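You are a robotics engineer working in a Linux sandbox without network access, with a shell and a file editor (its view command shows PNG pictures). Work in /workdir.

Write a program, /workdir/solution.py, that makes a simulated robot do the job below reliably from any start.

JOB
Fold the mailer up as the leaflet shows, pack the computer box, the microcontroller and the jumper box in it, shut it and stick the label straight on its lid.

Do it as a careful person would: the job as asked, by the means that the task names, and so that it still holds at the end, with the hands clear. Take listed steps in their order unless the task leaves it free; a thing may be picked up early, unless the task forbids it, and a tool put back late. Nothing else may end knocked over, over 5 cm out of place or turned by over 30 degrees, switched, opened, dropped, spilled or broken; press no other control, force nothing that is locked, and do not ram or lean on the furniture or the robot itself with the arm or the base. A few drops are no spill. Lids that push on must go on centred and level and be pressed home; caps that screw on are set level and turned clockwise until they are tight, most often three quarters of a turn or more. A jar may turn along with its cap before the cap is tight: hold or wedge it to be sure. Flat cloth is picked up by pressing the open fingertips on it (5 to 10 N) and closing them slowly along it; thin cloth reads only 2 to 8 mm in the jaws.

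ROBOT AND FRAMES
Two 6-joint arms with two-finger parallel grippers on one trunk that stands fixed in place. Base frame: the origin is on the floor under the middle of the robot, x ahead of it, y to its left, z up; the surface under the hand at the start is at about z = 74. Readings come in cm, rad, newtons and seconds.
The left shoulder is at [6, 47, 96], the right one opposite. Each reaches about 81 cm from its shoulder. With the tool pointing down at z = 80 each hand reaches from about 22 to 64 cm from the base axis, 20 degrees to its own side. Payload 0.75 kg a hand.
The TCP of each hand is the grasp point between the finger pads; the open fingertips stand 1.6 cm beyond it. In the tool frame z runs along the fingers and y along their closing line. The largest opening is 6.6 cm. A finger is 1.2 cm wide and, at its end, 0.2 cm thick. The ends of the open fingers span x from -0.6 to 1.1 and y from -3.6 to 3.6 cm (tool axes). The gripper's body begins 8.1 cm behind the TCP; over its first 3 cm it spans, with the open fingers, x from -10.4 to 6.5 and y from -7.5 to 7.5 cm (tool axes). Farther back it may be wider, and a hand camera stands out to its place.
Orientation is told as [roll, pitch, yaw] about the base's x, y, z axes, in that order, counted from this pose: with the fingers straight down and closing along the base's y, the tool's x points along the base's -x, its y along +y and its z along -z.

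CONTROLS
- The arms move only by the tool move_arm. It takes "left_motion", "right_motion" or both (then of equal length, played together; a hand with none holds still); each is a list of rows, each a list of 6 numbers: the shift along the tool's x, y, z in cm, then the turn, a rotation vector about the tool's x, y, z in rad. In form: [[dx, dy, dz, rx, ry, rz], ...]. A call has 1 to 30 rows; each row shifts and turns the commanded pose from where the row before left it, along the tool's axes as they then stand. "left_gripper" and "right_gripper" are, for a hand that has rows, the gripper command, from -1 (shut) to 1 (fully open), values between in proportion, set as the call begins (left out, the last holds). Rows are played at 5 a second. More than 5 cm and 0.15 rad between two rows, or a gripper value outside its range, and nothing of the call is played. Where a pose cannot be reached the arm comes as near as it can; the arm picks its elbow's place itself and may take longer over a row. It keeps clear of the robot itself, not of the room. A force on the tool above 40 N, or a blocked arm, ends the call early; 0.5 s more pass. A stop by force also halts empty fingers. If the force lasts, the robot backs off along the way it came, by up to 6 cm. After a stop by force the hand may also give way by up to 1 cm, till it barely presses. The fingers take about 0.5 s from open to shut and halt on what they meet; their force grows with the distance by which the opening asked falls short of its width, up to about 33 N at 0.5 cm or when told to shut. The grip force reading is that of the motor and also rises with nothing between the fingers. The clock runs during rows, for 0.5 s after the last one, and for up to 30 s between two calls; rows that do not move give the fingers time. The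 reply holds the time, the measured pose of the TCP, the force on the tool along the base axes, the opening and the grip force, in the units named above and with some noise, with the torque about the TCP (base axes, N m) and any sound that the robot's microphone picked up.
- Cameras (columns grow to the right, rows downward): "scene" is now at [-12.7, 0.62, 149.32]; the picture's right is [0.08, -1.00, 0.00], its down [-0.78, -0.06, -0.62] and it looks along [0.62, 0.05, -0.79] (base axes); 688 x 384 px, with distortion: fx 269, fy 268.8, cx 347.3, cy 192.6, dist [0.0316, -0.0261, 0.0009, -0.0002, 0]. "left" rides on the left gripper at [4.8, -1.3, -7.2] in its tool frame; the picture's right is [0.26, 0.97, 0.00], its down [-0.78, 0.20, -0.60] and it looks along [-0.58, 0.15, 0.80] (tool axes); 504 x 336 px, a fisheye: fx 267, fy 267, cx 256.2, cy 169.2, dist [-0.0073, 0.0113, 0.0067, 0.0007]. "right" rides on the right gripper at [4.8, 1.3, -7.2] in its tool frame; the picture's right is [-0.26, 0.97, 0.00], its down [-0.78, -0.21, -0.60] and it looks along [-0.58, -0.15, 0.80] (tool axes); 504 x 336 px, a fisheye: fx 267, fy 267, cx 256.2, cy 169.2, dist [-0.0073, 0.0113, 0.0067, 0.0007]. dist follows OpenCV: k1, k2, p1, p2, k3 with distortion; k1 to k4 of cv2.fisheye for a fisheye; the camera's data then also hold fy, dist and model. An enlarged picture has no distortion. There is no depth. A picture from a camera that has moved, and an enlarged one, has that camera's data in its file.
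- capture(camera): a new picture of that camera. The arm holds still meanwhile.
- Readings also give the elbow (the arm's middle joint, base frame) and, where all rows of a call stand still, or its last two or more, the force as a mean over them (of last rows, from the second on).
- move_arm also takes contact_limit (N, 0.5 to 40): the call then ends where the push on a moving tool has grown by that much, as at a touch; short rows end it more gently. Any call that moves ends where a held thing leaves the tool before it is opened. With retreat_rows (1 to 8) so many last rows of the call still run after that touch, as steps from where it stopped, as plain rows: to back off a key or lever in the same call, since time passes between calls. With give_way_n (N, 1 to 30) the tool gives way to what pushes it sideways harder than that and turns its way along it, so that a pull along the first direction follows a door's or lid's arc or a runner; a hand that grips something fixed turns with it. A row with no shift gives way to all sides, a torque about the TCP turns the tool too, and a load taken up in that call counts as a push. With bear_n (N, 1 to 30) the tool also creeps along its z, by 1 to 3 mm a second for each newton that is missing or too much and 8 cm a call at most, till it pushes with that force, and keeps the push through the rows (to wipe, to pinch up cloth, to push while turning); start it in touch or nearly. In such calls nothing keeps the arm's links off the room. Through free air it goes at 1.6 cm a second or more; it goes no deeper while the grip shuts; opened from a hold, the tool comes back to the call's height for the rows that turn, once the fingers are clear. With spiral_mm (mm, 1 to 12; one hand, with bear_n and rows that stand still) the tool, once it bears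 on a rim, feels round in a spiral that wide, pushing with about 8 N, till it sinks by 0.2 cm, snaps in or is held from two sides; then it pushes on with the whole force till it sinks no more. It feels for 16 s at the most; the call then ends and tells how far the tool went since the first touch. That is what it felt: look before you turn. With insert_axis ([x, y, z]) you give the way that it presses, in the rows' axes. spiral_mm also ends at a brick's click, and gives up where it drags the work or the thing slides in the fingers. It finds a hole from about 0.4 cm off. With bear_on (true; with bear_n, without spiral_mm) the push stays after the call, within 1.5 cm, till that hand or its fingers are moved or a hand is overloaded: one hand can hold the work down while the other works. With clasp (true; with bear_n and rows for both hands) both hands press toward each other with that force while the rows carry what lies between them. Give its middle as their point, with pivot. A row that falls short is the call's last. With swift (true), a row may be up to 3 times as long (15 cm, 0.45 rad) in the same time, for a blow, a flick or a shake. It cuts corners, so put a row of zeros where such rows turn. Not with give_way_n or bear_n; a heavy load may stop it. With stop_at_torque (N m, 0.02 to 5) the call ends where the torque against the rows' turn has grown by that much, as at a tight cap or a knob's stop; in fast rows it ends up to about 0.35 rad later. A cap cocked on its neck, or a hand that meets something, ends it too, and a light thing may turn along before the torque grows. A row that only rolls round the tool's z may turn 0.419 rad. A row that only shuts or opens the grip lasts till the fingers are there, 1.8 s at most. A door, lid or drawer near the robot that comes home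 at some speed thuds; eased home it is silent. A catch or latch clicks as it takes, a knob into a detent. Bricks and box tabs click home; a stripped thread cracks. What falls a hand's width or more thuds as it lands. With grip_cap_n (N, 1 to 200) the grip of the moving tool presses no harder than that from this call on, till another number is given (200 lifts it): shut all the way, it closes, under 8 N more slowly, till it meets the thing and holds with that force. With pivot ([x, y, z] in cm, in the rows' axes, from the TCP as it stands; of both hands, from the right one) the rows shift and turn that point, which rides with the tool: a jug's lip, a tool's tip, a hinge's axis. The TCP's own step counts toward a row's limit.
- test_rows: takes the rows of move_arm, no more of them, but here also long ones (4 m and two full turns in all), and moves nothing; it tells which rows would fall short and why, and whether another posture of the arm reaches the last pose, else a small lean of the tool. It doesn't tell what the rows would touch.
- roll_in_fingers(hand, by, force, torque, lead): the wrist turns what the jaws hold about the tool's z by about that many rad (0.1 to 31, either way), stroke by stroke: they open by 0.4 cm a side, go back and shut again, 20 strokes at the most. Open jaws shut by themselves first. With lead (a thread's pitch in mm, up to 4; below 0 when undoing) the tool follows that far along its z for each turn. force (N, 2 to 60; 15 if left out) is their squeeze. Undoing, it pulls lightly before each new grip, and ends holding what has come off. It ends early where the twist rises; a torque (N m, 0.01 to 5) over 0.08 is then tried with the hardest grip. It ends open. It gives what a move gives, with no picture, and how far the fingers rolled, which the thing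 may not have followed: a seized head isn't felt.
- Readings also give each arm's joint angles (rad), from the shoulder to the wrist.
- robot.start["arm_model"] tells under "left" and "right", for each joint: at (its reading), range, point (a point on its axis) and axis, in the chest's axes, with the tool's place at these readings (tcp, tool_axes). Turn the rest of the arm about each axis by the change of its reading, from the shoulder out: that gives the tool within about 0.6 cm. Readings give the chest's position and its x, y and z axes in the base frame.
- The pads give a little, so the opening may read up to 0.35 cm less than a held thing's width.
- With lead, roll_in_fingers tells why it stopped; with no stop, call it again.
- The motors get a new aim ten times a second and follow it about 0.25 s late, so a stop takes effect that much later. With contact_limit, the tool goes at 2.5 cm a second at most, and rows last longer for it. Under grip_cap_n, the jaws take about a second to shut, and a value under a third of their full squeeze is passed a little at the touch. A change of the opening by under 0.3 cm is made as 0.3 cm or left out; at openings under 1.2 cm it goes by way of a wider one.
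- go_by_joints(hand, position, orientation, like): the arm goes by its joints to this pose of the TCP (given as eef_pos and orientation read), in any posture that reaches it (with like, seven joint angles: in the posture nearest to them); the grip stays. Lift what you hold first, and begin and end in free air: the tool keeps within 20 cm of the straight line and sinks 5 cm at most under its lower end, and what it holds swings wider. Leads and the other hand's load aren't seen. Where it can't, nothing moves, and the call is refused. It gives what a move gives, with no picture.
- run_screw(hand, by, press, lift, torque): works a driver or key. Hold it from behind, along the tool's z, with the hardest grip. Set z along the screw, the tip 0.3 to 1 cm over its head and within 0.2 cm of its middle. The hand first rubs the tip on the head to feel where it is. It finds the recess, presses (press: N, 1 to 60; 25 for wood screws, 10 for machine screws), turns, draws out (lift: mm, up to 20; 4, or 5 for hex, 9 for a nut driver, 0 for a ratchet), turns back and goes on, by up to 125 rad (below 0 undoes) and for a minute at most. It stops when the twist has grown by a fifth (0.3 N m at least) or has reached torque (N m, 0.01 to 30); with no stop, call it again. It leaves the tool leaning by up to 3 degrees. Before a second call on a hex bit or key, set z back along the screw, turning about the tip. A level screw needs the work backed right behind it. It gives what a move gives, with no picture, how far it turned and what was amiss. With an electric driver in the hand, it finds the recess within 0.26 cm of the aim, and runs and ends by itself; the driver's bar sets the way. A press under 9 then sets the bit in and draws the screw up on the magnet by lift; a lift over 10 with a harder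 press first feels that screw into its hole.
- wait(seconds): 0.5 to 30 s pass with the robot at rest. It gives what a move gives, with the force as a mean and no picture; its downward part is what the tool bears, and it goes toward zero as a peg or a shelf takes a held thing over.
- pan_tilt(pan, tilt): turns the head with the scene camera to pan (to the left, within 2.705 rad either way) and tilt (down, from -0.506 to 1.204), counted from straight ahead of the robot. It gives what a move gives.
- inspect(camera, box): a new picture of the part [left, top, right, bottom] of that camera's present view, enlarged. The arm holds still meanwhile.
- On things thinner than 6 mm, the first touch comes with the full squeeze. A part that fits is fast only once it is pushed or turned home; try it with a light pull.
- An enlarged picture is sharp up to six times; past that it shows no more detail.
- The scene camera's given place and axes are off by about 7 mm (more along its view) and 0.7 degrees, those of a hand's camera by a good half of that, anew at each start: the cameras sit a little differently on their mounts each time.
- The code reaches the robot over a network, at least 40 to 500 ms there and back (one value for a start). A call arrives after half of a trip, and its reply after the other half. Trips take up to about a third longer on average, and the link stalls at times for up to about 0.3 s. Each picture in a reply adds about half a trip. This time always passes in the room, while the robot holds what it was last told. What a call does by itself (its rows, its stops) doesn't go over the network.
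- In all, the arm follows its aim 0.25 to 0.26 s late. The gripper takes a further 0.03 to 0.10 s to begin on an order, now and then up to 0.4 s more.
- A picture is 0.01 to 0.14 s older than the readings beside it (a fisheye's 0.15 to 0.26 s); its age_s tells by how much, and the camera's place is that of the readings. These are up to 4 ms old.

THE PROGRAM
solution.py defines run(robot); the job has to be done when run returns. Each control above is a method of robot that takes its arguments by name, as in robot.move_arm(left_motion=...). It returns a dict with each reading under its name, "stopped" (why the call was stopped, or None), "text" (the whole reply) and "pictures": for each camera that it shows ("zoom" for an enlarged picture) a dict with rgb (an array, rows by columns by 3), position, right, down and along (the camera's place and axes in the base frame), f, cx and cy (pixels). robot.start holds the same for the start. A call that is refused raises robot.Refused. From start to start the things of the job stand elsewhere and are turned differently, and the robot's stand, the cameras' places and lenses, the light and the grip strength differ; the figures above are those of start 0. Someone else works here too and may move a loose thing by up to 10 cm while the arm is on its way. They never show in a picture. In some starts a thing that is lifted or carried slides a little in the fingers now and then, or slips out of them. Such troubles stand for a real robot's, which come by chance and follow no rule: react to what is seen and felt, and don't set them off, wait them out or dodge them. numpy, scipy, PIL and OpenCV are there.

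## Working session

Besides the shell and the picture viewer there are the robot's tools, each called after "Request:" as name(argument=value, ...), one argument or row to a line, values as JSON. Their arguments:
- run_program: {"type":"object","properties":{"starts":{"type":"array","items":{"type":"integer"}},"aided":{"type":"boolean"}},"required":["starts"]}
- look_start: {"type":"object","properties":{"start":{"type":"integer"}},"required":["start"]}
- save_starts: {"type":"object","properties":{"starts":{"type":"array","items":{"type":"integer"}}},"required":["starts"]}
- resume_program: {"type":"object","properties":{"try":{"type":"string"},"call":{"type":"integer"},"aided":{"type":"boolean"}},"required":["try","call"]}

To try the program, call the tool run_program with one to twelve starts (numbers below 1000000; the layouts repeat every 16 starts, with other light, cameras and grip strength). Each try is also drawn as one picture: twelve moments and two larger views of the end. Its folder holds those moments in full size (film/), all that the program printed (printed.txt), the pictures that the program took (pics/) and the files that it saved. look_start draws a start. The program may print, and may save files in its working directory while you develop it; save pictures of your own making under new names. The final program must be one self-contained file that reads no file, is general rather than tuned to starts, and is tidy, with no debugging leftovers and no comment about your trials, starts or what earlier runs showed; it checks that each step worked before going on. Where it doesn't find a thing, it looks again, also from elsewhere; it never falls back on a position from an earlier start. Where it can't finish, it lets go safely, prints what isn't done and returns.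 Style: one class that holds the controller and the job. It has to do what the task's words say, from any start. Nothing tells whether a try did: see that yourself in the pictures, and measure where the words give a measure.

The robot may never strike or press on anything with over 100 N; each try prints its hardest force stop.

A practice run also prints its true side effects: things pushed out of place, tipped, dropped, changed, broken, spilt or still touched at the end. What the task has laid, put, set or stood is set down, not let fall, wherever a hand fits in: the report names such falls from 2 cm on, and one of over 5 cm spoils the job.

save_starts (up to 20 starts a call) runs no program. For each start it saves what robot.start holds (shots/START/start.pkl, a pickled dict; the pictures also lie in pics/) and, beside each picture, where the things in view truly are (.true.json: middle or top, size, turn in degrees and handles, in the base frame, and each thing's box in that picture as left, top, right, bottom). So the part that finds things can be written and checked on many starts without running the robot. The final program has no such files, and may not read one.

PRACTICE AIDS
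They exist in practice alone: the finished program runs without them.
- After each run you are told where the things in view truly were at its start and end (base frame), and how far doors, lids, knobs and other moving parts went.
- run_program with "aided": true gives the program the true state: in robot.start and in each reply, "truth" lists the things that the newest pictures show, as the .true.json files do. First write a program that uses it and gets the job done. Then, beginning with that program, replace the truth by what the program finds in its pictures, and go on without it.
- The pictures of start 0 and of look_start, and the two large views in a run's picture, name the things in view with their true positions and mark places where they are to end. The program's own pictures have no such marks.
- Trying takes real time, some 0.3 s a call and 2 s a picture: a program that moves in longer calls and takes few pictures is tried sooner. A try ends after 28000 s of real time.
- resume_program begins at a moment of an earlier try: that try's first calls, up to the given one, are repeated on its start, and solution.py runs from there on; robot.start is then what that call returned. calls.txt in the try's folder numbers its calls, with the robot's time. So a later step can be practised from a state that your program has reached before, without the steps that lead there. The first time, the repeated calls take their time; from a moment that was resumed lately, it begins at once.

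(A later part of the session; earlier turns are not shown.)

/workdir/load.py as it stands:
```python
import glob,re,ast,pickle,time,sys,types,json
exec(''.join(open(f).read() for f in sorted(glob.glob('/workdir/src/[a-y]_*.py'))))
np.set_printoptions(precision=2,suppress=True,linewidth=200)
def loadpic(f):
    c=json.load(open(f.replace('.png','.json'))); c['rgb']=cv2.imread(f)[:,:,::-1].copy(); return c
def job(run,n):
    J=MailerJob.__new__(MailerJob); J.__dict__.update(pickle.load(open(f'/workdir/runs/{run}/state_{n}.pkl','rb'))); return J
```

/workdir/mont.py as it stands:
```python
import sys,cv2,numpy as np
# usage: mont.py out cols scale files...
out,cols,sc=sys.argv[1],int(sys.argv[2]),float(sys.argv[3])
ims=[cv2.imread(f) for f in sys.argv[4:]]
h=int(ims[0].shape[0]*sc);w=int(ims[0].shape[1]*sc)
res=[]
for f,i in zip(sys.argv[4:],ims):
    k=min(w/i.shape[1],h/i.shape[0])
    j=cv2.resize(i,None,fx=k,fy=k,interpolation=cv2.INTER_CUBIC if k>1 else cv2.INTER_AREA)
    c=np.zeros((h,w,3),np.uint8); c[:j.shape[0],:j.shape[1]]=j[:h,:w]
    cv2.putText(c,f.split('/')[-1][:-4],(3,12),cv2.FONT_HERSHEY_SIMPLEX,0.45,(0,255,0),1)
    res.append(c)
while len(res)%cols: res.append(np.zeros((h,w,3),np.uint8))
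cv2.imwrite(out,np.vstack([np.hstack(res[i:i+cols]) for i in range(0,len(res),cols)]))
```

```bash
cd /workdir && cat src/c_see.py src/d_survey.py chk.py && ls runs | tail -20 && cat runs/047_start3/log.txt | cut -c1-260
```

```text
    # ---- pictures ----

    @staticmethod
    def camera(picture):
        return dict(rgb=picture['rgb'], position=vec(*picture['position']), fisheye=picture.get('model') == 'fisheye',
                    axes=np.c_[picture['right'], picture['down'], picture['along']], dist=list(picture.get('dist', [0] * 5)),
                    focus=vec(picture['f'], picture.get('fy', picture['f'])), centre=vec(picture['cx'], picture['cy']))

    def corrected(self, h, q, cam, offset, mount):
        """A hand's camera, moved from where it is read to where the joint offsets and its mount truly put it."""
        (p, R, _, _), (p2, R2, _, _) = self.forward(h, q), self.forward(h, q + offset)
        cam = shifted(cam, np.r_[R @ mount[:3], R @ mount[3:]])
        return shifted(cam, np.r_[p2 - p, rotvec(R2 @ R.T)], p)

    def hand_view(self, h):
        cam = self.camera(self.call('capture', camera=NAME[h])['pictures'][NAME[h]])
        return self.corrected(h, self.joints(h) - self.offset[h], cam, self.offset[h], self.mount[h])

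    def aim_head(self, pan, tilt):
        self.call('pan_tilt', pan=pan, tilt=tilt)
        self.scene = self.camera(self.call('capture', camera='scene')['pictures']['scene'])

    def scene_view(self, points):
        """An enlarged scene picture that holds all these points."""
        pixels, size = project(self.scene, points), vec(*self.scene['rgb'].shape[1::-1])
        half = size / 2 * np.clip((np.ptp(pixels, axis=0) / size).max(), 1 / 6, 1)
        middle = np.clip((pixels.min(0) + pixels.max(0)) / 2, half, size - half)
        box = [int(v) for v in np.r_[middle - half, middle + half]]
        return shifted(self.camera(self.call('inspect', camera='scene', box=box)['pictures']['zoom']), self.scene_error)

    @staticmethod
    def brownness(cam):
        """How much redder than blue each pixel is, and how bright."""
        if 'brown' not in cam:
            rgb = cv2.GaussianBlur(cam['rgb'].astype(np.float32), (0, 0), 0.8)
            cam['light'] = rgb.sum(2)
            cam['brown'] = (rgb[..., 0] - rgb[..., 2]) / (cam['light'] + 30)
        return cam['brown'], cam['light']

    @staticmethod
    def outline_samples(step=0.6):
        """Points along the flat blank's outline and the outward normals there."""
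        points, normals = [], []
        for a, b in zip(OUTLINE, OUTLINE[1:]):
            length, along = np.linalg.norm(b - a), unit(b - a + 1e-9)
            for d in np.linspace(0.4, length - 0.4, max(0, int((length - 0.4) / step))):
                points.append((*(a + along * d), CARD))
                normals.append((-along[1], along[0], 0))
        return np.array(points), np.array(normals)

    def match_outline(self, cam, place, reach):
        """Find where the card ends beside each point of the blank's outline: (points, pixels, pixel normals)."""
        brown, light = self.brownness(cam)
        points, normals = self.outline_samples()
        normals = normals @ about('z', place[2]).T
        points[((cam['position'] - self.to_world(points, place)) * normals).sum(1) > 0, 2] = 0
        world = self.to_world(points, place)
        pixels = project(cam, world)
        across = (project(cam, world + 0.1 * np.cross(normals, [0, 0, 1])) - pixels)[:, ::-1] * [-1, 1]
        across /= np.linalg.norm(across, axis=1)[:, None] + 1e-9
        across *= np.sign(((project(cam, world + 0.1 * normals) - pixels) * across).sum(1))[:, None]
        steps = np.arange(-reach - 3, reach + 3.1, 0.5)
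        line = pixels[:, None] + across[:, None] * steps[:, None]
        b, lit = sample(brown, line), sample(light, line) > 0.3 * np.percentile(light, 75)
        drop = (b[:, :-8] + b[:, 2:-6] - b[:, 6:-2] - b[:, 8:]) / 2 * lit[:, 8:] * lit[:, :-8]
        best = drop.argmax(1)
        good = (drop.max(1) > 0.04) & (best > 0) & (best < drop.shape[1] - 1)
        good &= (pixels > 4).all(1) & (pixels < vec(*brown.shape[::-1]) - 4).all(1)
        return points[good], (pixels + across * steps[best + 4][:, None])[good], across[good]

    def outline_misses(self, cam, place, matches):
        points, pixels, across = matches
        return ((project(cam, self.to_world(points, place)) - pixels) * across).sum(1)

    def search_blank(self, cam):
        """The flat blank's rough place, from its shape in a top view of the table."""
        x, y = np.meshgrid(np.arange(0, 85, 0.5), np.arange(-55, 55, 0.5), indexing='ij')
        brown, light = (sample(image, project(cam, np.c_[x.ravel(), y.ravel(), np.full(x.size, TABLE)])).reshape(x.shape)
                        for image in self.brownness(cam))
        lit = light > 0.5 * np.percentile(light, 70)
        grey, card = np.percentile(brown[lit & (np.abs(y) < 30) & (x < 60)], [20, 80])
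        vote = (np.clip(2 * (brown - grey) / (card - grey) - 1, -1, 1) * lit).astype(np.float32)
        best = (0, None)
        for yaw in range(-45, 46, 3):
            corners = OUTLINE @ about('z', yaw)[:2, :2].T * 2 + (48, 60)
            inside = cv2.fillPoly(np.zeros((116, 120), np.float32), [corners[:, ::-1].round().astype(np.int32)], 1)
            shape = 2 * inside - cv2.dilate(inside, np.ones((9, 9)))
            score = cv2.matchTemplate(vote, shape, cv2.TM_CCORR) / np.abs(shape).sum()
            i, j = np.unravel_index(score.argmax(), score.shape)
            if score[i, j] > best[0]:
                best = score[i, j], vec(x[i + 48, 0], y[0, j + 60], yaw)
        return best[1] if best[0] > 0.4 else None

    def fit_blank(self, cam, place):
        """The flat blank's exact place near a rough one, or None."""
        for reach in (14, 7, 3, 3):
            matches = self.match_outline(cam, place, reach)
            if len(matches[0]) < 40:
                return None
            fit = least_squares(lambda p: self.outline_misses(cam, p, matches), place, loss='cauchy', f_scale=reach / 3)
            place = fit.x
        return place if (np.abs(fit.fun) < 2).sum() > 70 else None

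    def fit_camera(self, cam):
        """Outline matches in a picture from a camera whose pose is known only to some degrees."""
        self.brownness(cam)
        turns = np.radians(np.mgrid[-9:10:3, -9:10:3, -9:10:3].reshape(3, -1).T)
        points, normals = self.outline_samples(1.5)
        inner, outer = (self.to_world(points + side * normals) for side in (-0.9, 0.9))

        def contrast(turn):
            moved = shifted(cam, np.r_[0, 0, 0, turn])
            a, b = project(moved, inner), project(moved, outer)
            lit = np.minimum(sample(cam['light'], a), sample(cam['light'], b)) > 0.3 * bright
            return (np.clip(sample(cam['brown'], a) - sample(cam['brown'], b), -0.1, 0.1) * lit).sum()

        bright, tries = np.percentile(cam['light'], 75), []
        for turn in sorted(turns, key=contrast)[-3:]:
            change = np.r_[0, 0, 0, turn]
            for reach in (20, 10, 5, 3):
                matches = self.match_outline(shifted(cam, change), self.place, reach)
                fit = least_squares(lambda c: np.r_[self.outline_misses(shifted(cam, c), self.place, matches), c[:3] / 2, c[3:] * 7],
                                    change, loss='cauchy', f_scale=max(0.7, reach / 5), x_scale=[1, 1, 1, .03, .03, .03], max_nfev=8)
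                change = fit.x
            tries.append(tuple(part[np.abs(fit.fun[:-6]) < 2] for part in matches))
        return max(tries, key=lambda matches: len(matches[0]))

    def solve_calibration(self, scene, shots):
        """Fit joint offsets, camera mounts and the blank's place to all pictures. Returns the share of points that fit."""
        spread = np.r_[[0.04] * 6, [0.3] * 3, [0.006] * 3]
        spread = np.r_[spread, spread, [0.5] * 3, [0.008] * 3, 3, 3, 5]
        start = np.r_[np.zeros(30), self.place]

        def cameras(z):
            arm = {LEFT: z[:12], RIGHT: z[12:24]}
            return [shifted(scene, z[24:30])] + [self.corrected(h, q, cam, arm[h][:6], arm[h][6:]) for h, q, cam in shots]

        def misses(z):
            parts = [self.outline_misses(cam, z[30:], found) for cam, found in zip(cameras(z), matches)]
            return np.concatenate(parts + [2 * (z - start) / spread])

        matches = [self.match_outline(scene, self.place, 4)] + [self.fit_camera(cam) for _, _, cam in shots]
        z = least_squares(misses, start, loss='soft_l1', f_scale=3, x_scale=spread, max_nfev=12).x
        matches = [self.match_outline(cam, z[30:], 5) for cam in cameras(z)]
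        fit = least_squares(misses, z, loss='soft_l1', x_scale=spread, max_nfev=8)
        z = fit.x
        for h, part in ((LEFT, z[:12]), (RIGHT, z[12:24])):
            self.goal[h] = self.goal[h][0] + part[:6] - self.offset[h], self.goal[h][1]
            self.offset[h], self.mount[h] = part[:6], part[6:]
        self.scene_error, self.place = z[24:30], z[30:]
        return min((np.abs(self.outline_misses(cam, self.place, found)) < 2.5).sum() / max(len(found[0]), 70)
                   for cam, found in zip(cameras(z), matches))

    # ---- getting to know the scene ----

    def blank_view(self, place):
        corners = [(x, y, 0) for x in (-14, 31) for y in (-25, 25)]
        return self.scene_view(self.to_world(corners, place))

    def find_blank(self):
        """The flat blank's place and an enlarged picture of it."""
        for pan, tilt in ((0, 0.9), (0.25, 0.8), (-0.25, 1.0)):
            self.aim_head(pan, tilt)
            rough = self.search_blank(shifted(self.scene, self.scene_error))
            if rough is not None:
                view = self.blank_view(rough)
                place = self.fit_blank(view, rough)
                if place is not None:
                    return place, view
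        raise Setback('the flat mailer was not found')

    def calibrate(self):
        """Look at the flat blank from several postures and work out where hands and cameras truly are."""
        views = [((0, 13, 14), 0, 0, 0), ((0, 18, 12), -95, 45, -90), ((2, 18, 12), -95, 45, 0), ((4, 14, 14), -90, 15, 90),
                 ((2, 15, 13), -60, 25, 0), ((2, 15, 14), -15, 30, 0)]
        for _ in range(3):
            for h in NAME:
                self.jump(h, vec(30, 30 * h, 100), DOWN)
            self.scene_error = np.zeros(6)
            self.place, scene = self.find_blank()
            middle, shots = vec(max(self.place[0], 32), np.clip(self.place[1], -8, 8), TABLE), []
            for point, azimuth, tilt, roll in views:
                axes = {h: lean(azimuth * h, tilt, roll * h) for h in NAME}
                targets = {h: self.posture(h, middle + vec(1, h, 1) * point - axes[h] @ TIP, axes[h]) for h in NAME}
                targets = {h: q for h, q in targets.items() if q is not None}
                self.swing(targets, rest=1)
                for h in targets:
                    picture = self.call('capture', camera=NAME[h])['pictures'][NAME[h]]
                    shots.append((h, self.joints(h) - self.offset[h], self.camera(picture)))
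            if self.solve_calibration(scene, shots) > 0.7:
                return
        raise Setback('the hands could not be calibrated on the blank')
# offline clearance checker (dev only)
from load import *
def polypts(poly,step=0.4):
    P=np.array(poly,float); lo,hi=P.min(0),P.max(0)
    G=np.mgrid[lo[0]:hi[0]:step*2,lo[1]:hi[1]:step*2].reshape(2,-1).T
    G=[g for g in G if cv2.pointPolygonTest(P.astype(np.float32),tuple(map(float,g)),False)>0]
    for a,b in zip(P,np.roll(P,-1,0)): G+=list(np.linspace(a,b,int(np.linalg.norm(b-a)/step)+2))
    return np.c_[np.array(G),np.full(len(G),0.15)]
PTS={k:polypts(v[3]) for k,v in PANELS.items()}
def boxd(X,lo,hi):
    d=np.maximum(lo-X,X-hi); return np.linalg.norm(np.maximum(d,0),axis=1)+np.minimum(d.max(1),0)
def parts(h,w):
    P={'rail':((-3.2,-7.6,-10),(2,7.6,-7.7)),'cam':((2,-1.3*h-1.4,-9.6),(6.4,-1.3*h+1.4,-7.3)),'d405':((-10.4,-2.6,-14),(-4,2.6,-10)),'body':((-4,-2.6,-22),(2.5,2.6,-10))}
    return P
def fingerbox(z,w,s):
    t=np.clip((1.6-z)/6.9,0,1); x0=-0.15-2.65*t; x1=0.9+1.9*t; a=w/2+0.45*t; b=w/2+0.25+2.75*t
    return (x0,x1,a,b) if s>0 else (x0,x1,-b,-a)
def handsdf(X,h,w):
    out={k:boxd(X,np.array(a),np.array(b)) for k,(a,b) in parts(h,w).items()}
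    for s in (1,-1):
        x0,x1,y0,y1=fingerbox(X[:,2],w,s); n=len(X)
        out['f%+d'%s]=boxd(X,np.c_[x0,y0,np.full(n,-7.7)],np.c_[x1,y1,np.full(n,1.6)])*0.93
    return out
def handpts(h,w):
    out={}
    for k,(a,b) in parts(h,w).items():
        out[k]=np.array(np.meshgrid(*[np.linspace(a[i],b[i],int((b[i]-a[i])/1.5)+2) for i in range(3)])).reshape(3,-1).T
    for s in (1,-1):
        L=[]
        for z in np.linspace(1.6,-7.7,12):
            x0,x1,y0,y1=fingerbox(z,w,s); L+=[(x,y,z) for x in (x0,(x0+x1)/2,x1) for y in (y0,y1)]
        out['f%+d'%s]=np.array(L)
    return out
J=job('024_start3',23); J.offset={h:np.zeros(6) for h in NAME}
def clear(hands,angles,place=(33.7,0,0),lim=1.2,skip=(),boxes={},bend=1):
    """hands: {h:(point,R,by,width)} in mailer frame -> string of near misses"""
    J.place=vec(*place); out=[]; W={}
    for h,(pt,R,by,w) in hands.items():
        p=vec(*pt)-R@by; hp={k:v@R.T+p for k,v in handpts(h,w).items()}; W[h]=(p,R,w,hp); near=[]
        for k in PANELS:
            X=(folded(k,PTS[k],angles)-p)@R
            for part,d in handsdf(X,h,w).items():
                if d.min()-0.15<lim and k not in skip: near.append((d.min()-0.15,f'{part}/{k}'))
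        for part,X in hp.items():
            if X[:,2].min()<lim+1 and part[0]!='f': near.append((X[:,2].min(),f'{part}/table'))
            d=boxd(J.to_world(X),vec(-50,-60,77.2),vec(17.8,60,83.2)).min()
            if d<lim+0.5: near.append((d,f'{part}/DECK'))
            for n,(lo,hi) in boxes.items():
                d=boxd(X,vec(*lo),vec(*hi)).min()
                if d<lim: near.append((d,f'{part}/{n}'))
        wp=J.way(pt,R,by=by); q=J.posture(h,wp[0],wp[1],bend)
        if q is None: near.append((-9,'UNREACHABLE'))
        else:
            pl=J.forward(h,q)[2]; arm=np.linspace(pl[2],pl[4],12)
            d=boxd(arm,vec(-50,-60,77.2),vec(17.8,60,83.2)).min()-3.5
            if d<lim: near.append((d,'arm/DECK'))
            if abs(q[4])<0.2: near.append((0,'SINGULAR'))
        out.append(NAME[h][0]+('' if q is None else '[%.1f %.1f %.1f]'%tuple(q[3:]))+' '+' '.join(f'{n}:{d:.1f}' for d,n in sorted(near)).replace("'",'').replace(', ',','))
    if len(W)==2:
        p,R,w,_=W[1]; d=min((v.min(),a+'/'+b) for b,X in W[-1][3].items() for a,v in handsdf((X-p)@R,1,w).items())
        out.append('hands %.1f %s'%d)
    return ' | '.join(out)
def wallpt(f,w,r,y,d=0.15): return vec(f*(5.67+r*cosd(w)+d*sind(w)),y,0.15+r*sind(w)-d*cosd(w))
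034_start9
035_start9
036_start9
037_start9
038_start9
039_start10
039_start14
039_start3
039_start5
039_start9
040_start3
041_start3
042_start3
043_start3
044_start3
045_start3
046_start3
047_start3
048_start3
049_start3
[140] under t=260.9 | l tip[-0.15 17.41  0.67] d[-0.16  0.   -0.08] F[-3.  2.  2.] w6.6
   [141]  mailer [34.0, 0.3, 74.1] 0.0 0 {'Lwall top': 1.1, 'Louter': 0.7, 'Linner': 35.6, 'Lback ear': 74.3, 'Lfront ear': 83.8, 'back': 67.9, 'front': 66.7}
[142] 45 t=263.6 | l tip[-0.21 14.02  6.51] d[-0.24 -0.16  0.01] F[-0.  1. -3.] w6.6
   [143]  mailer [34.0, 0.3, 74.1] 0.0 0 {'Lwall top': 5.8, 'Louter': 42.5, 'Linner': 46.2, 'Lback ear': 74.3, 'Lfront ear': 83.8, 'back': 67.9, 'front': 66.7}
[144] 88 t=266.1 | l tip[-0.06  8.15  8.49] d[-0.1  -0.21  0.08] F[-4.  6.  1.] w6.6
   [145]  mailer [34.0, 0.3, 74.1] 0.0 0 {'Lwall top': 6.5, 'Louter': 83.5, 'Linner': 48.6, 'Lback ear': 86.6, 'Lfront ear': 86.5, 'back': 67.6, 'front': 66.7}
   [147]  mailer [34.0, 0.3, 74.1] 0.0 0 {'Lwall top': 2.4, 'Louter': 38.9, 'Linner': 36.1, 'back': 67.6, 'Rback ear': -1.1, 'front': 66.7}
== mark 147 raised t=268.7
[155] pinned t=281.4 | l tip[-2.23  4.68  0.22] d[ 0.06  0.09 -0.05] F[ 0.  1. 15.] w0.0
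   [156]  mailer [34.1, 0.3, 74.1] 0.0 0 {'Lwall top': 2.4, 'Louter': 38.7, 'Linner': 36.1, 'Lback ear': 74.3, 'Lfront ear': 83.9, 'back': 67.6, 'front': 66.7}
   NOTE 158 ["right hand out of reach, approached as far as the arm can: row 4 (row 4: the arm would meet the robot's body; short by 1.7 cm and 0.0 rad)"]
[159] ear t=289.4 | r tip[-3.91 -6.33  3.59] d[-0.2  0.1  0.1] F[-1. -4.  2.] w0.0
   [160]  mailer [34.1, 0.4, 74.1] 0.0 0 {'Lwall top': 2.4, 'Louter': 38.5, 'Lback ear': 74.3, 'Lfront ear': 83.8, 'back': 67.4, 'Rback ear': -1.1, 'Rfront ear': 134.9, 'front': 64.2}
   [163]  mailer [34.0, 0.4, 74.1] 0.0 0 {'Lwall top': 2.4, 'Louter': 38.5, 'Lback ear': 74.3, 'Lfront ear': 83.8, 'Rback ear': -1.1, 'Rfront ear': 80.7, 'front': 64.2}
[166] ear t=307.8 | r tip[ 3.58 -6.51  3.6 ] d[-0.11 -0.08  0.11] F[-4. -4.  3.] w0.0
   [167]  mailer [34.1, 0.4, 74.1] 0.0 0 {'Lwall top': 2.4, 'Louter': 38.5, 'Lback ear': 74.3, 'Lfront ear': 83.8, 'back': 66.2, 'Rback ear': 123.0, 'Rfront ear': 80.6, 'front': 64.2}
   [170]  mailer [34.0, 0.4, 74.1] 0.0 0 {'Lwall top': 2.3, 'Louter': 38.5, 'Lback ear': 74.3, 'Lfront ear': 83.8, 'Rback ear': 73.5, 'Rfront ear': 80.6, 'front': 64.2}
   [171]  mailer [34.0, 0.4, 74.1] 0.0 0 {'Lwall top': 2.3, 'Louter': 38.5, 'Lback ear': 74.3, 'Lfront ear': 83.8, 'Rback ear': 73.5, 'Rfront ear': 80.6, 'front': 64.2}
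   [176]  mailer [34.0, 0.4, 74.1] 0.0 0 {'Lwall top': 2.3, 'Louter': 38.4, 'Linner': 36.0, 'Rback ear': 73.5, 'Rfront ear': 80.6, 'Rlid wing': -15.3}
== mark 176 four ears t=328.2
[179] on ears t=333.8 | r tip[ 0.35 -9.25  6.36] d[ 0.36 -0.07 -0.14] F[ 1. -2. 13.] w6.56
   [180]  mailer [34.0, 0.4, 74.2] 0.0 0 {'Lwall top': 2.3, 'Linner': 36.0, 'back': 66.2, 'Rback ear': 73.5, 'Rfront ear': 83.3, 'Rlid wing': -15.3, 'front': 70.2}
[181] brace 5 t=334.8 | r tip[ 0.36 -9.29  6.14] d[ 0.36 -0.11 -0.16] F[ 0. -3. 17.] w4.96
   [182]  mailer [34.0, 0.4, 74.1] 0.0 0 {'Lwall top': 2.3, 'Linner': 36.0, 'back': 66.8, 'Rback ear': 73.5, 'Rfront ear': 82.3, 'Rlid wing': -15.3, 'front': 77.7}
[183] brace 3.5 t=335.9 | r tip[ 0.27 -9.37  5.72] d[ 0.28 -0.17 -0.28] F[ 0. -3. 16.] w3.32
   [184]  mailer [34.0, 0.4, 74.1] 0.0 0 {'Lwall top': 2.3, 'Linner': 36.0, 'back': 75.1, 'Rback ear': 72.5, 'Rfront ear': 81.0, 'Rlid wing': -15.3, 'front': 85.2}
[185] brace 2.2 t=336.9 | r tip[ 0.16 -9.4   5.37] d[ 0.17 -0.21 -0.28] F[-0. -4. 16.] w2.08
   [186]  mailer [34.0, 0.5, 74.1] 0.0 0 {'Lwall top': 2.3, 'Linner': 36.0, 'back': 79.4, 'Rback ear': 72.4, 'Rfront ear': 80.5, 'Rlid wing': -15.3, 'front': 90.7}
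== mark 186 braced t=336.9
[188] 62 t=342.3 | l tip[-0.08  8.14  6.36] d[-0.16  0.08 -0.16] F[-4.  4.  3.] w5.36
   [189]  mailer [34.0, 0.5, 74.1] 0.0 0 {'Lwall top': 7.7, 'Louter': 90.4, 'Linner': 52.7, 'Lback ear': 90.0, 'Lfront ear': 90.0, 'Rback ear': 72.7, 'Rfront ear': 80.8}
[190] 90 t=343.7 | l tip[-0.04  7.29  5.86] d[-0.14 -0.08  0.08] F[-0.  2. -2.] w4.56 | r tip[ 0.19 -7.74  5.65] d[ 0.18 -0.17 -0.29] F[-0. -3. 17.] w2.08
   [191]  mailer [34.0, 0.5, 74.1] 0.0 0 {'Lwall top': 13.8, 'Louter': 90.4, 'Linner': 74.6, 'Lback ear': 90.0, 'Lfront ear': 90.0, 'Rback ear': 72.8, 'Rfront ear': 80.9}
[192] 110 t=345.0 | l tip[0.09 7.34 5.37] d[-0.03  0.01  0.22] F[-2.  4.  0.] w4.0 | r tip[ 0.17 -7.72  5.68] d[ 0.16 -0.15 -0.26] F[-0. -2. 17.] w2.08
   [193]  mailer [34.0, 0.3, 74.1] 0.0 0 {'Lwall top': 12.7, 'Louter': 90.4, 'Linner': 93.2, 'Lback ear': 90.0, 'Lfront ear': 90.0, 'Router': 0.7, 'Rback ear': 74.3, 'Rfront ear': 82.7, 'front': 90.5}
[194] 130 t=346.9 | l tip[0.13 7.36 4.46] d[ 0.   -0.09 -0.02] F[-1.  6.  4.] w3.2 | r tip[ 0.23 -7.68  5.73] d[ 0.22 -0.11 -0.21] F[-0. -3. 16.] w2.08
   [195]  mailer [34.1, 0.2, 74.1] 0.0 0 {'Lwall top': 9.8, 'Louter': 90.1, 'Linner': 122.0, 'Lback ear': 89.7, 'Lfront ear': 89.7, 'Router': 0.7, 'Rback ear': 76.7, 'Rfront ear': 85.8, 'front': 90.3}
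[196] 150 t=348.2 | l tip[0.14 7.54 4.19] d[-0.   -0.19  0.27] F[-2.  7.  7.] w2.32 | r tip[ 0.23 -7.68  5.73] d[ 0.22 -0.11 -0.21] F[ 0. -3. 15.] w2.08
   [197]  mailer [34.1, 0.0, 74.1] 0.0 0 {'Lwall top': 18.2, 'Louter': 90.4, 'Linner': 129.2, 'Lback ear': 89.9, 'Lfront ear': 90.0, 'Router': 0.7, 'Rback ear': 78.6, 'Rfront ear': 88.3, 'front': 90.2}
[198] 168 t=349.5 | l tip[0.14 7.74 4.01] d[-0.   -0.35  0.46] F[-3.  8.  8.] w1.72 | r tip[ 0.2  -7.7   5.64] d[ 0.2  -0.12 -0.3 ] F[ 0. -2. 15.] w2.04
   [199]  mailer [34.1, 0.0, 74.1] 0.0 0 {'Lwall top': 35.1, 'Louter': 90.4, 'Linner': 125.0, 'Lback ear': 89.9, 'Lfront ear': 90.0, 'Router': 0.7, 'Rback ear': 78.8, 'Rfront ear': 88.4, 'front': 90.3}
== mark 199 168 t=349.5
[200] shut t=351.2 | l tip[0.15 8.04 3.89] d[ 0.   -0.42  0.48] F[-1.  7.  5.] w1.04 | r tip[ 0.2  -7.7   5.64] d[ 0.2  -0.12 -0.3 ] F[ 1. -2. 14.] w2.04
   [201]  mailer [34.1, 0.0, 74.1] 0.0 0 {'Lwall top': 48.7, 'Louter': 90.4, 'Linner': 124.4, 'Lback ear': 89.9, 'Lfront ear': 90.1, 'Router': 0.7, 'Rback ear': 78.7, 'Rfront ear': 88.6, 'front': 90.3}
== mark 201 squeezed t=351.2
   [203]  mailer [34.1, 0.0, 74.1] 0.0 0 {'Lwall top': 35.8, 'Louter': 89.8, 'Linner': 119.1, 'Lback ear': 89.5, 'Lfront ear': 89.5, 'Router': 0.7, 'Rback ear': 78.6, 'Rfront ear': 88.6, 'front': 90.4}
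```

View /workdir/start0/pics/000_scene.png

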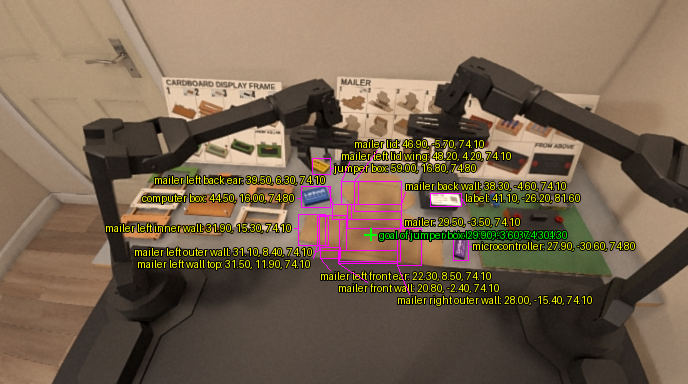

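```bash
cd /workdir && ls runs/047_start3/pics | tail -30 && cat runs/048_start3/log.txt | cut -c1-260 | tail -30; cat runs/049_start3/log.txt | cut -c1-260 | tail -40; python3 mont.py tmp/b.png 3 0.8 $(ls runs/047_start3/pics/*zoom.png | tail -9)
```

```text
206_zoom.json
206_zoom.png
207_zoom.json
207_zoom.png
212_zoom.json
212_zoom.png
216_zoom.json
216_zoom.png
218_zoom.json
218_zoom.png
221_zoom.json
221_zoom.png
223_zoom.json
223_zoom.png
226_zoom.json
226_zoom.png
228_zoom.json
228_zoom.png
230_zoom.json
230_zoom.png
232_zoom.json
232_zoom.png
234_zoom.json
234_zoom.png
236_zoom.json
236_zoom.png
238_zoom.json
238_zoom.png
240_zoom.json
240_zoom.png
[187] brace 1.6 t=338.0 | r tip[ 0.18 -9.48  5.2 ] d[ 0.58 -0.28 -0.1 ] F[ 5. -0. 17.] w1.52
   [188]  mailer [34.0, 0.5, 74.1] 0.0 0 {'Linner': 36.0, 'back': 81.3, 'Rback ear': 71.8, 'Rfront ear': 80.3, 'Rlid wing': -15.3, 'front': 92.5, 'lid': -8.2}
   [189]  mailer [34.0, 0.5, 74.1] 0.0 0 {'Linner': 36.0, 'back': 81.3, 'Rback ear': 71.8, 'Rfront ear': 80.3, 'Rlid wing': -15.3, 'front': 92.5, 'lid': -8.2}
[190] brace 1.2 t=339.1 | r tip[ 0.03 -9.41  5.23] d[ 0.53 -0.22  0.04] F[ 3. -2. 19.] w1.2
   [191]  mailer [34.0, 0.5, 74.1] 0.0 0 {'Lwall top': 2.3, 'Linner': 35.9, 'back': 75.8, 'Rback ear': 71.8, 'Rfront ear': 80.4, 'Rlid wing': -15.3, 'front': 92.5}
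   [192]  mailer [34.0, 0.5, 74.1] 0.0 0 {'Lwall top': 2.3, 'Linner': 35.9, 'back': 75.8, 'Rback ear': 71.8, 'Rfront ear': 80.4, 'Rlid wing': -15.3, 'front': 92.5}
== mark 192 braced t=339.1
[194] 62 t=344.4 | l tip[-0.16  8.06  6.4 ] d[-0.25  0.   -0.13] F[-4.  4.  3.] w5.4
   [195]  mailer [34.0, 0.5, 74.2] 0.0 0 {'Lwall top': 7.7, 'Louter': 90.0, 'Linner': 53.4, 'Lback ear': 89.7, 'Lfront ear': 89.6, 'Rback ear': 71.8, 'Rfront ear': 80.5}
[196] 90 t=345.9 | l tip[-0.09  7.3   5.81] d[-0.19 -0.07  0.03] F[-1.  2. -1.] w4.6 | r tip[ 0.02 -7.81  5.44] d[ 0.51 -0.24 -0.05] F[ 2.  0. 18.] w1.2
   [197]  mailer [34.0, 0.5, 74.1] 0.0 0 {'Lwall top': 13.7, 'Louter': 90.2, 'Linner': 75.3, 'Lback ear': 90.6, 'Lfront ear': 89.7, 'Rback ear': 71.8, 'Rfront ear': 80.4, 'front': 92.4}
[198] 110 t=347.2 | l tip[0.24 7.37 5.44] d[0.11 0.04 0.29] F[-2.  5.  3.] w4.04 | r tip[ 0.08 -7.85  5.48] d[ 0.57 -0.28 -0.02] F[ 2. -0. 19.] w1.2
   [199]  mailer [34.1, 0.4, 74.1] -1.0 0 {'Lwall top': 14.0, 'Louter': 90.5, 'Linner': 89.8, 'Lback ear': 91.3, 'Lfront ear': 92.8, 'Rback ear': 71.8, 'Rfront ear': 81.0, 'front': 92.3}
[200] 130 t=349.1 | l tip[0.29 7.31 4.71] d[ 0.15 -0.14  0.23] F[-2.  6.  7.] w3.12 | r tip[-0.01 -7.78  5.49] d[ 0.48 -0.22 -0.01] F[ 3. -1. 18.] w1.2
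   [201]  mailer [34.1, 0.1, 74.1] -1.0 0 {'Lwall top': 12.3, 'Louter': 90.6, 'Linner': 116.5, 'Lback ear': 91.4, 'Lfront ear': 96.1, 'Router': 0.7, 'Rback ear': 71.8, 'Rfront ear': 85.0, 'front': 91.7}
[202] 150 t=350.4 | l tip[0.23 7.4  4.6 ] d[ 0.09 -0.3   0.67] F[-2.  7.  9.] w2.68 | r tip[-0.02 -7.76  5.53] d[ 0.46 -0.2   0.03] F[ 2. -1. 18.] w1.2
   [203]  mailer [34.1, 0.0, 74.1] -1.0 0 {'Lwall top': 18.3, 'Louter': 89.9, 'Linner': 118.5, 'Lback ear': 89.7, 'Lfront ear': 89.6, 'Router': 0.7, 'Rback ear': 71.8, 'Rfront ear': 86.7, 'front': 91.6}
[204] 168 t=351.4 | l tip[0.27 7.42 4.68] d[ 0.11 -0.65  1.12] F[-4. 10. 14.] w2.48 | r tip[-0.02 -7.76  5.53] d[ 0.46 -0.2   0.03] F[ 2.  0. 18.] w1.2
   [205]  mailer [34.1, 0.0, 74.1] -1.0 0 {'Lwall top': 23.6, 'Louter': 89.7, 'Linner': 116.3, 'Lback ear': 89.4, 'Lfront ear': 89.5, 'Rback ear': 71.8, 'Rfront ear': 86.8, 'front': 91.6}
== mark 205 168 t=351.4
[206] shut t=353.1 | l tip[0.25 7.43 4.69] d[ 0.09 -1.    1.28] F[-1.  6. 10.] w2.48 | r tip[-0.02 -7.76  5.53] d[ 0.46 -0.2   0.03] F[ 3. -1. 18.] w1.2
   [207]  mailer [34.1, 0.0, 74.1] -1.0 0 {'Lwall top': 26.5, 'Louter': 89.6, 'Linner': 115.0, 'Lback ear': 89.4, 'Lfront ear': 89.5, 'Rback ear': 71.8, 'Rfront ear': 86.8, 'front': 91.6}
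== mark 207 squeezed t=353.1
[208] tilt 0 t=354.5 | l tip[0.29 7.4  4.75] d[ 0.14 -1.02  1.34] F[-2.  4. 21.] w2.44
   [209]  mailer [34.1, 0.0, 74.1] -1.0 0 {'Lwall top': 26.7, 'Louter': 89.6, 'Linner': 114.9, 'Lback ear': 89.4, 'Lfront ear': 89.5, 'Rback ear': 71.8, 'Rfront ear': 86.8, 'front': 91.6}
[210] tilt -12 t=356.0 | l tip[0.24 7.52 4.71] d[ 0.09 -0.91  1.21] F[-4.  8. 17.] w2.44
   [211]  mailer [34.1, 0.0, 74.1] -1.0 0 {'Lwall top': 31.0, 'Louter': 90.4, 'Linner': 116.2, 'Lback ear': 90.7, 'Lfront ear': 89.9, 'Rback ear': 71.8, 'Rfront ear': 87.0, 'front': 91.6}
[212] tilt -25 t=357.4 | l tip[0.35 7.72 4.66] d[ 0.21 -0.68  1.06] F[-3.  8. 15.] w2.56
   [213]  mailer [34.1, -0.1, 74.1] -2.0 0 {'Lwall top': 37.6, 'Louter': 90.3, 'Linner': 118.2, 'Lback ear': 90.2, 'Lfront ear': 89.9, 'Rback ear': 71.8, 'Rfront ear': 87.5, 'front': 91.5}
   [215]  mailer [34.1, 0.0, 74.1] -2.0 0 {'Lwall top': 32.1, 'Louter': 89.2, 'Linner': 109.2, 'Lback ear': 89.2, 'Lfront ear': 89.5, 'Rback ear': 71.8, 'Rfront ear': 86.7, 'front': 91.6}
   [182]  mailer [34.0, 0.4, 74.2] 0.0 0 {'Rfront ear': 83.2, 'front': 78.1}
[183] brace 3.3 t=336.1 | r tip[ 0.31 -9.45  5.9 ] d[ 0.33 -0.15 -0.29] F[ 1. -2. 17.] w3.2
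   [184]  mailer [34.0, 0.4, 74.2] 0.0 0 {'back': 72.2, 'Rfront ear': 82.3, 'front': 85.5}
[185] brace 1.6 t=337.1 | r tip[ 0.2  -9.55  5.44] d[ 0.21 -0.24 -0.36] F[-1. -5. 20.] w1.52
   [186]  mailer [34.0, 0.4, 74.1] 0.0 0 {'back': 77.4, 'Rback ear': 72.0, 'Rfront ear': 81.0, 'front': 92.5}
[189] on ears t=341.6 | r tip[ 0.05 -9.3   6.31] d[ 0.06 -0.01 -0.37] F[ 2. -2. 12.] w6.56
   [190]  mailer [34.0, 0.5, 74.1] 0.0 0 {'back': 75.8, 'Rfront ear': 82.5, 'front': 82.1}
[191] brace 5 t=342.6 | r tip[ 0.08 -9.38  6.03] d[ 0.1  -0.08 -0.36] F[-1. -4. 18.] w4.96
   [192]  mailer [34.0, 0.5, 74.1] 0.0 0 {'Rback ear': 73.2, 'Rfront ear': 81.3, 'front': 90.0}
[193] brace 3.4 t=343.6 | r tip[-0.22 -9.2   5.97] d[-0.22  0.09 -0.12] F[-3. -6. 21.] w3.4
   [194]  mailer [34.2, 0.6, 74.1] 0.0 0 {'front': 92.5}
[195] brace 2 t=344.7 | r tip[-0.3  -9.04  5.98] d[-0.31  0.25  0.31] F[ -6. -11.  28.] w2.08
   [196]  mailer [34.6, 0.8, 74.1] 1.0 0 {'back': 74.4}
[197] brace 0.8 t=345.8 | r tip[-0.42 -8.84  6.  ] d[-0.44  0.45  0.63] F[-7. -9. 28.] w0.8
   [198]  mailer [35.1, 1.0, 74.1] 1.0 0 {}
== mark 198 braced t=345.8
[200] 62 t=351.0 | l tip[0.   8.08 6.36] d[-0.09  0.02 -0.16] F[-4.  4.  2.] w5.4
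   [201]  mailer [35.1, 1.0, 74.1] 1.0 0 {'Lwall top': 8.7, 'Louter': 90.0, 'Linner': 57.2, 'Lback ear': 89.8, 'Lfront ear': 89.6}
[202] 90 t=353.0 | l tip[0.15 7.8  5.74] d[ 0.04  0.41 -0.04] F[-3.  8. -0.] w4.64
   [203]  mailer [35.1, 1.0, 74.1] 1.0 0 {'Lwall top': 12.8, 'Linner': 78.1, 'Lback ear': 91.1}
[204] 110 t=354.8 | l tip[0.57 7.78 5.5 ] d[0.44 0.44 0.36] F[-1.  9.  2.] w4.08
   [205]  mailer [35.4, 1.0, 74.2] 0.0 0 {'Linner': 92.4, 'Lfront ear': 97.5, 'Rfront ear': 83.6}
   NOTE 206 ['stopped in row 2 (left hand): the held thing left the tool; the commanded pose is now the measured one']
[207] 130 t=357.5 | l tip[0.55 7.34 5.2 ] d[ 0.4  -0.08  0.71] F[-2.  6.  4.] w3.32
   [208]  mailer [35.4, 0.1, 74.1] 0.0 0 {'Lwall top': 8.7, 'Louter': 89.1, 'Linner': 112.2, 'Lback ear': 89.1, 'Lfront ear': 89.5}
[209] 150 t=358.8 | l tip[0.54 7.47 5.13] d[ 0.39 -0.22  1.2 ] F[-3.  9.  8.] w2.48
   [210]  mailer [35.4, 0.0, 74.1] 0.0 0 {'Lwall top': 12.8, 'Louter': 90.4, 'Linner': 119.3, 'Lback ear': 90.5, 'front': 91.6}
[211] 168 t=360.4 | l tip[0.63 7.47 5.17] d[ 0.47 -0.59  1.61] F[-4.  9. 10.] w2.28
   [212]  mailer [35.4, 0.0, 74.1] 0.0 0 {'Lwall top': 18.3, 'Linner': 117.8}
== mark 212 168 t=360.4
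[213] shut t=362.0 | l tip[0.57 7.45 5.22] d[ 0.42 -0.96  1.81] F[-1.  6.  8.] w2.24
   [214]  mailer [35.4, 0.0, 74.1] 0.0 0 {'Lwall top': 21.9, 'Linner': 115.9}
== mark 214 squeezed t=362.0
[215] tilt 0 t=363.5 | l tip[0.61 7.49 5.18] d[ 0.45 -0.92  1.77] F[-3.  7. 20.] w2.24
   [216]  mailer [35.4, 0.0, 74.1] 0.0 0 {}
[217] tilt -12 t=364.9 | l tip[0.65 7.42 5.42] d[ 0.49 -0.99  1.92] F[-3.  9. 16.] w2.4
   [218]  mailer [35.4, 0.0, 74.1] 0.0 0 {'Lwall top': 25.1, 'Linner': 113.2, 'Lback ear': 91.7, 'Lfront ear': 92.0}
[219] tilt -25 t=366.4 | l tip[0.68 7.31 5.76] d[ 0.52 -1.08  2.16] F[-3.  8. 17.] w2.6
   [220]  mailer [35.4, 0.0, 74.1] 0.0 0 {'Lfront ear': 96.9}
   [222]  mailer [35.4, 0.0, 74.1] 0.0 0 {'Lwall top': 21.1, 'Louter': 89.5, 'Lback ear': 89.3, 'Lfront ear': 89.5, 'Rfront ear': 82.4}
```

View /workdir/tmp/b.png

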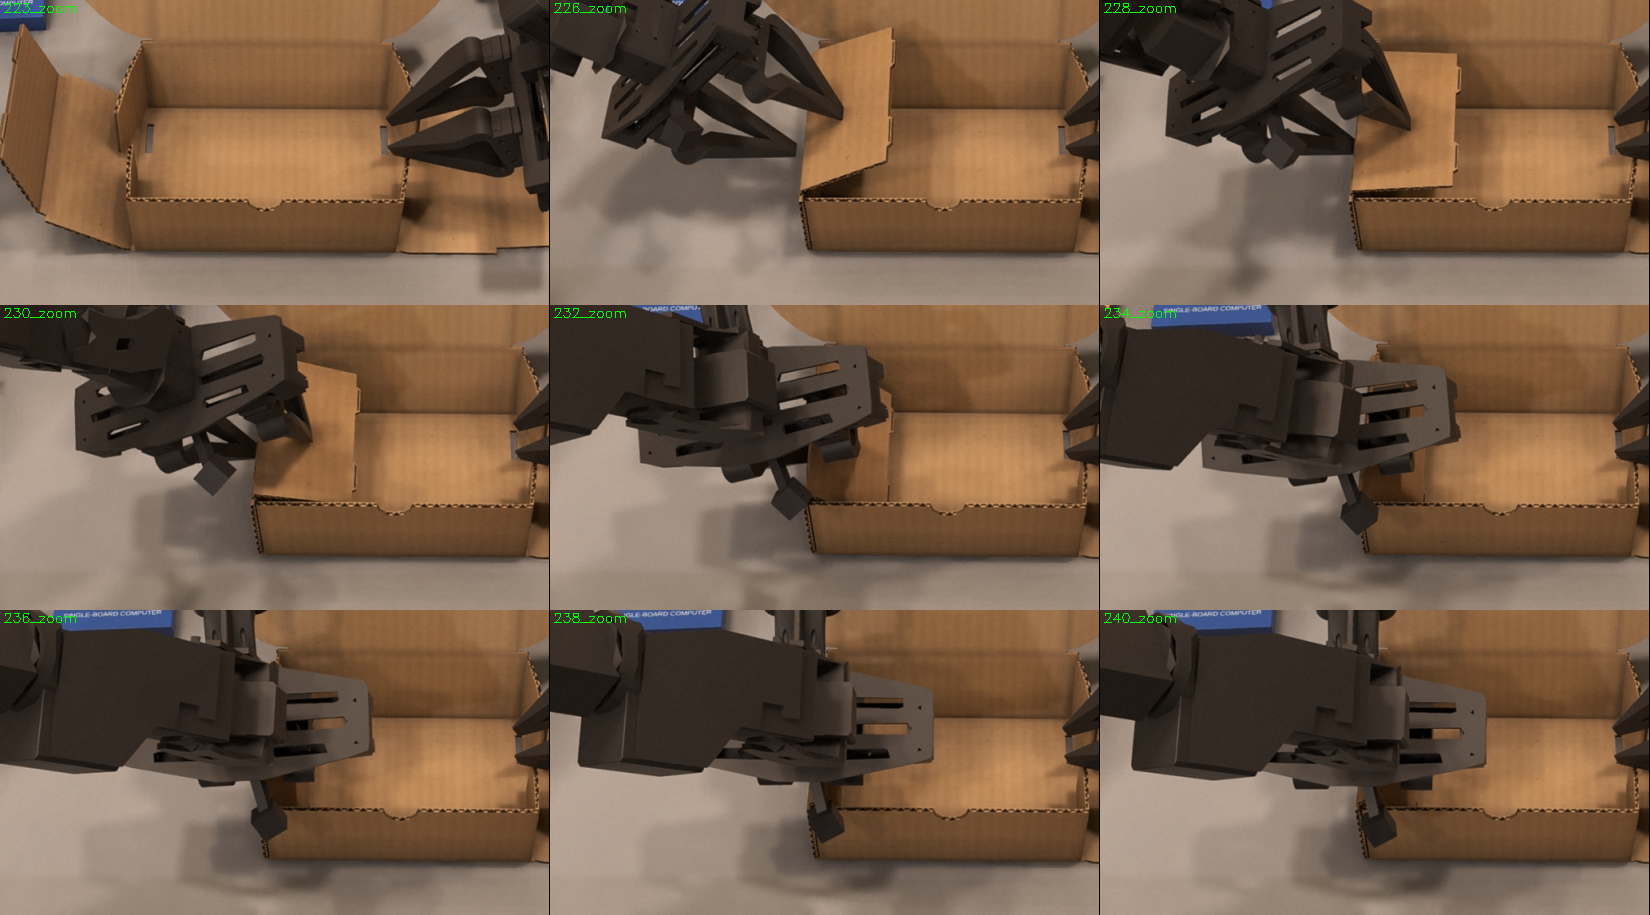

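```bash
cd /workdir && cat runs/041_start3/log.txt | cut -c1-250 | sed -n 1,200p | tail -62; cat load.py
```

```text
   edge [-7.73 14.23  0.07] [-4.3 19.9  8.9] top [-7.73 12.7   3.85] [-3.9 14.9  9.2]
   edge [ 8.15 14.09  0.11] [-7.5 16.4  6.9] top [ 8.1  12.61  3.81] [-9.5 16.2  9.2]
[59] pinned t=84.9 | r tip[-2.61 -5.1   0.53] d[ 0.05 -0.03 -0.  ] F[-3. -7. 24.] w4.48
   [60] pin mailer [34.1, 0.2, 74.1] -2.0 0 {'Lback ear': 18.6}
== mark 60 pinned t=84.9
[62] flipped t=89.9 | l tip[ 9.66 15.39 12.74] d[0. 0. 0.] F[ 2. -1. -3.] w6.6
[ 0.42  0.46  1.72 -2.24 -0.91  2.97]
[64] in t=93.7 | l tip[10.16 10.15  0.77] d[ 0.06  0.23 -0.15] F[-4.  5.  2.] w4.4
[66] pinch t=96.4 | l tip[10.08  9.47  1.23] d[-0.21  0.04 -0.09] F[-3.  0.  4.] w0.16
   [67]  mailer [34.1, 0.3, 74.1] -2.0 0 {'Lback ear': 47.0}
[68] w75 t=100.1 | l tip[ 6.69 10.07  4.55] d[ 0.07  0.19 -0.26] F[-1.  3.  2.] w0.2 | r tip[-2.8  -5.51  0.71] d[0.05 0.1  0.03] F[-2. -2. 21.] w4.48
   [69]  mailer [34.1, 0.4, 74.3] -1.0 1 {'Lback ear': 10.3, 'Rwall top': 0.7, 'Router': 1.8, 'Rback ear': -1.2, 'Rfront ear': 1.5}
[70] w100 t=102.3 | l tip[ 5.21 10.28  4.28] d[-0.03  0.43 -0.6 ] F[ 8. -0. -2.] w0.16 | r tip[-2.75 -5.44  0.77] d[0.1  0.16 0.08] F[-2. -4. 20.] w4.48
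   [71]  mailer [34.0, 0.4, 74.1] 0.0 0 {'Lback ear': -17.0, 'Rwall top': 0.7, 'Router': 0.8, 'Rback ear': -1.2, 'Rfront ear': 1.4}
[72] w124 t=104.2 | l tip[ 3.72 10.21  3.96] d[ 0.15  0.44 -0.48] F[10. -1. -3.] w0.2 | r tip[-2.84 -5.4   0.77] d[0.02 0.21 0.08] F[-3. -3. 20.] w4.48
   [73]  mailer [33.9, 0.5, 74.1] 0.0 0 {'Lback ear': -26.6, 'Rwall top': 0.7, 'Router': 0.8, 'Rback ear': -1.2, 'Rfront ear': 1.4, 'Rlid wing': -15.0}
[74] w140 t=105.8 | l tip[ 3.07 10.28  3.54] d[ 0.53  0.51 -0.19] F[7. 1. 2.] w0.28 | r tip[-2.86 -5.43  0.67] d[-0.    0.18 -0.01] F[-4. -3. 20.] w4.52
   [75]  mailer [33.9, 0.5, 74.1] 0.0 0 {'Lback ear': -26.6, 'Rwall top': 0.7, 'Router': 0.8, 'Rback ear': -1.2, 'Rfront ear': 1.4}
   [77]  mailer [33.8, 0.5, 74.1] 1.0 0 {'Lback ear': -26.4, 'Rwall top': 0.7, 'Router': 0.8, 'Rback ear': -1.2, 'Rfront ear': 1.4}
   [81] done mailer [34.0, 0.5, 74.1] 0.0 0 {'Lback ear': -1.2, 'Rwall top': 0.7, 'Router': 0.8, 'back': 75.4, 'Rback ear': -1.2, 'Rfront ear': 1.4}
== mark 81 back t=132.2
[89] pinned t=151.0 | r tip[ 2.44 -4.62  0.43] d[-0.01  0.03  0.03] F[-1. -1. 25.] w5.0
   [90] pin mailer [34.0, 0.5, 74.1] 0.0 0 {'Rwall top': 0.7, 'back': 74.9, 'Rback ear': -1.2, 'Rfront ear': 1.3, 'Rlid wing': -15.4, 'lid': -8.3}
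== mark 90 pinned t=151.0
[92] in t=155.0 | l tip[-10.18  10.04   0.69] d[-0.06  0.13 -0.23] F[-3.  3.  2.] w4.4
[94] pinch t=157.2 | l tip[-10.14   9.53   1.25] d[ 0.15  0.1  -0.06] F[ 2. -0.  1.] w0.2
   [95]  mailer [34.0, 0.5, 74.1] 0.0 0 {'Lfront ear': 47.6, 'Rwall top': 0.7, 'back': 74.7, 'Rback ear': -1.2, 'Rfront ear': 1.3, 'front': 2.0, 'lid': -8.2}
[96] w75 t=160.4 | l tip[-6.31 10.1   4.69] d[ 0.23  0.24 -0.12] F[ 1. -3. -7.] w0.2 | r tip[ 2.54 -4.64  0.51] d[ 0.01  0.   -0.01] F[-1. -2. 26.] w5.0
   [97]  mailer [34.0, 0.5, 74.1] 0.0 0 {'Lfront ear': 13.1, 'Rwall top': 0.7, 'back': 74.7, 'Rback ear': -1.2, 'Rfront ear': 1.3, 'front': 72.8}
[98] w100 t=162.5 | l tip[-4.58 10.11  4.76] d[ 0.47  0.22 -0.09] F[-4.  1.  4.] w0.16 | r tip[ 2.54 -4.64  0.51] d[ 0.01  0.   -0.01] F[-1. -2. 25.] w5.0
   [99]  mailer [34.0, 0.5, 74.1] 0.0 0 {'Lfront ear': -8.1, 'Rwall top': 0.7, 'back': 74.7, 'Rback ear': -1.2, 'Rfront ear': 1.3, 'front': 99.4}
[100] w124 t=164.3 | l tip[-3.13  9.95  4.4 ] d[ 0.41  0.17 -0.02] F[-3.  0.  7.] w0.2 | r tip[ 2.57 -4.65  0.52] d[ 0.04 -0.01 -0.  ] F[ 0. -2. 26.] w5.0
   [101]  mailer [34.0, 0.5, 74.1] 0.0 0 {'Lback ear': -1.2, 'Lfront ear': -23.4, 'back': 74.7, 'Rback ear': -1.2, 'Rfront ear': 1.1, 'front': 122.4}
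[102] w140 t=166.0 | l tip[-2.6   9.9   4.08] d[-0.04  0.17  0.33] F[-9. 10. 18.] w0.36 | r tip[ 2.55 -4.62  0.51] d[ 0.03  0.03 -0.02] F[ 0. -1. 24.] w5.0
   [103]  mailer [34.0, 0.5, 74.1] 0.0 0 {'Lback ear': -1.2, 'Lfront ear': -21.5, 'back': 74.7, 'Rback ear': -1.2, 'front': 130.0}
   [105]  mailer [34.1, 0.5, 74.1] 0.0 0 {'Lback ear': -1.2, 'Lfront ear': -21.7, 'back': 74.7, 'Rback ear': -1.2, 'front': 131.4}
   [109] done mailer [34.1, 0.5, 74.1] 0.0 0 {'Lfront ear': 3.5, 'Rwall top': 0.7, 'back': 74.7, 'Rback ear': -1.2, 'front': 77.9}
== mark 109 front t=192.2
import glob,re,ast,pickle,time,sys,types,json
exec(''.join(open(f).read() for f in sorted(glob.glob('/workdir/src/[a-y]_*.py'))))
np.set_printoptions(precision=2,suppress=True,linewidth=200)
def loadpic(f):
    c=json.load(open(f.replace('.png','.json'))); c['rgb']=cv2.imread(f)[:,:,::-1].copy(); return c
def job(run,n):
    J=MailerJob.__new__(MailerJob); J.__dict__.update(pickle.load(open(f'/workdir/runs/{run}/state_{n}.pkl','rb'))); return J
```

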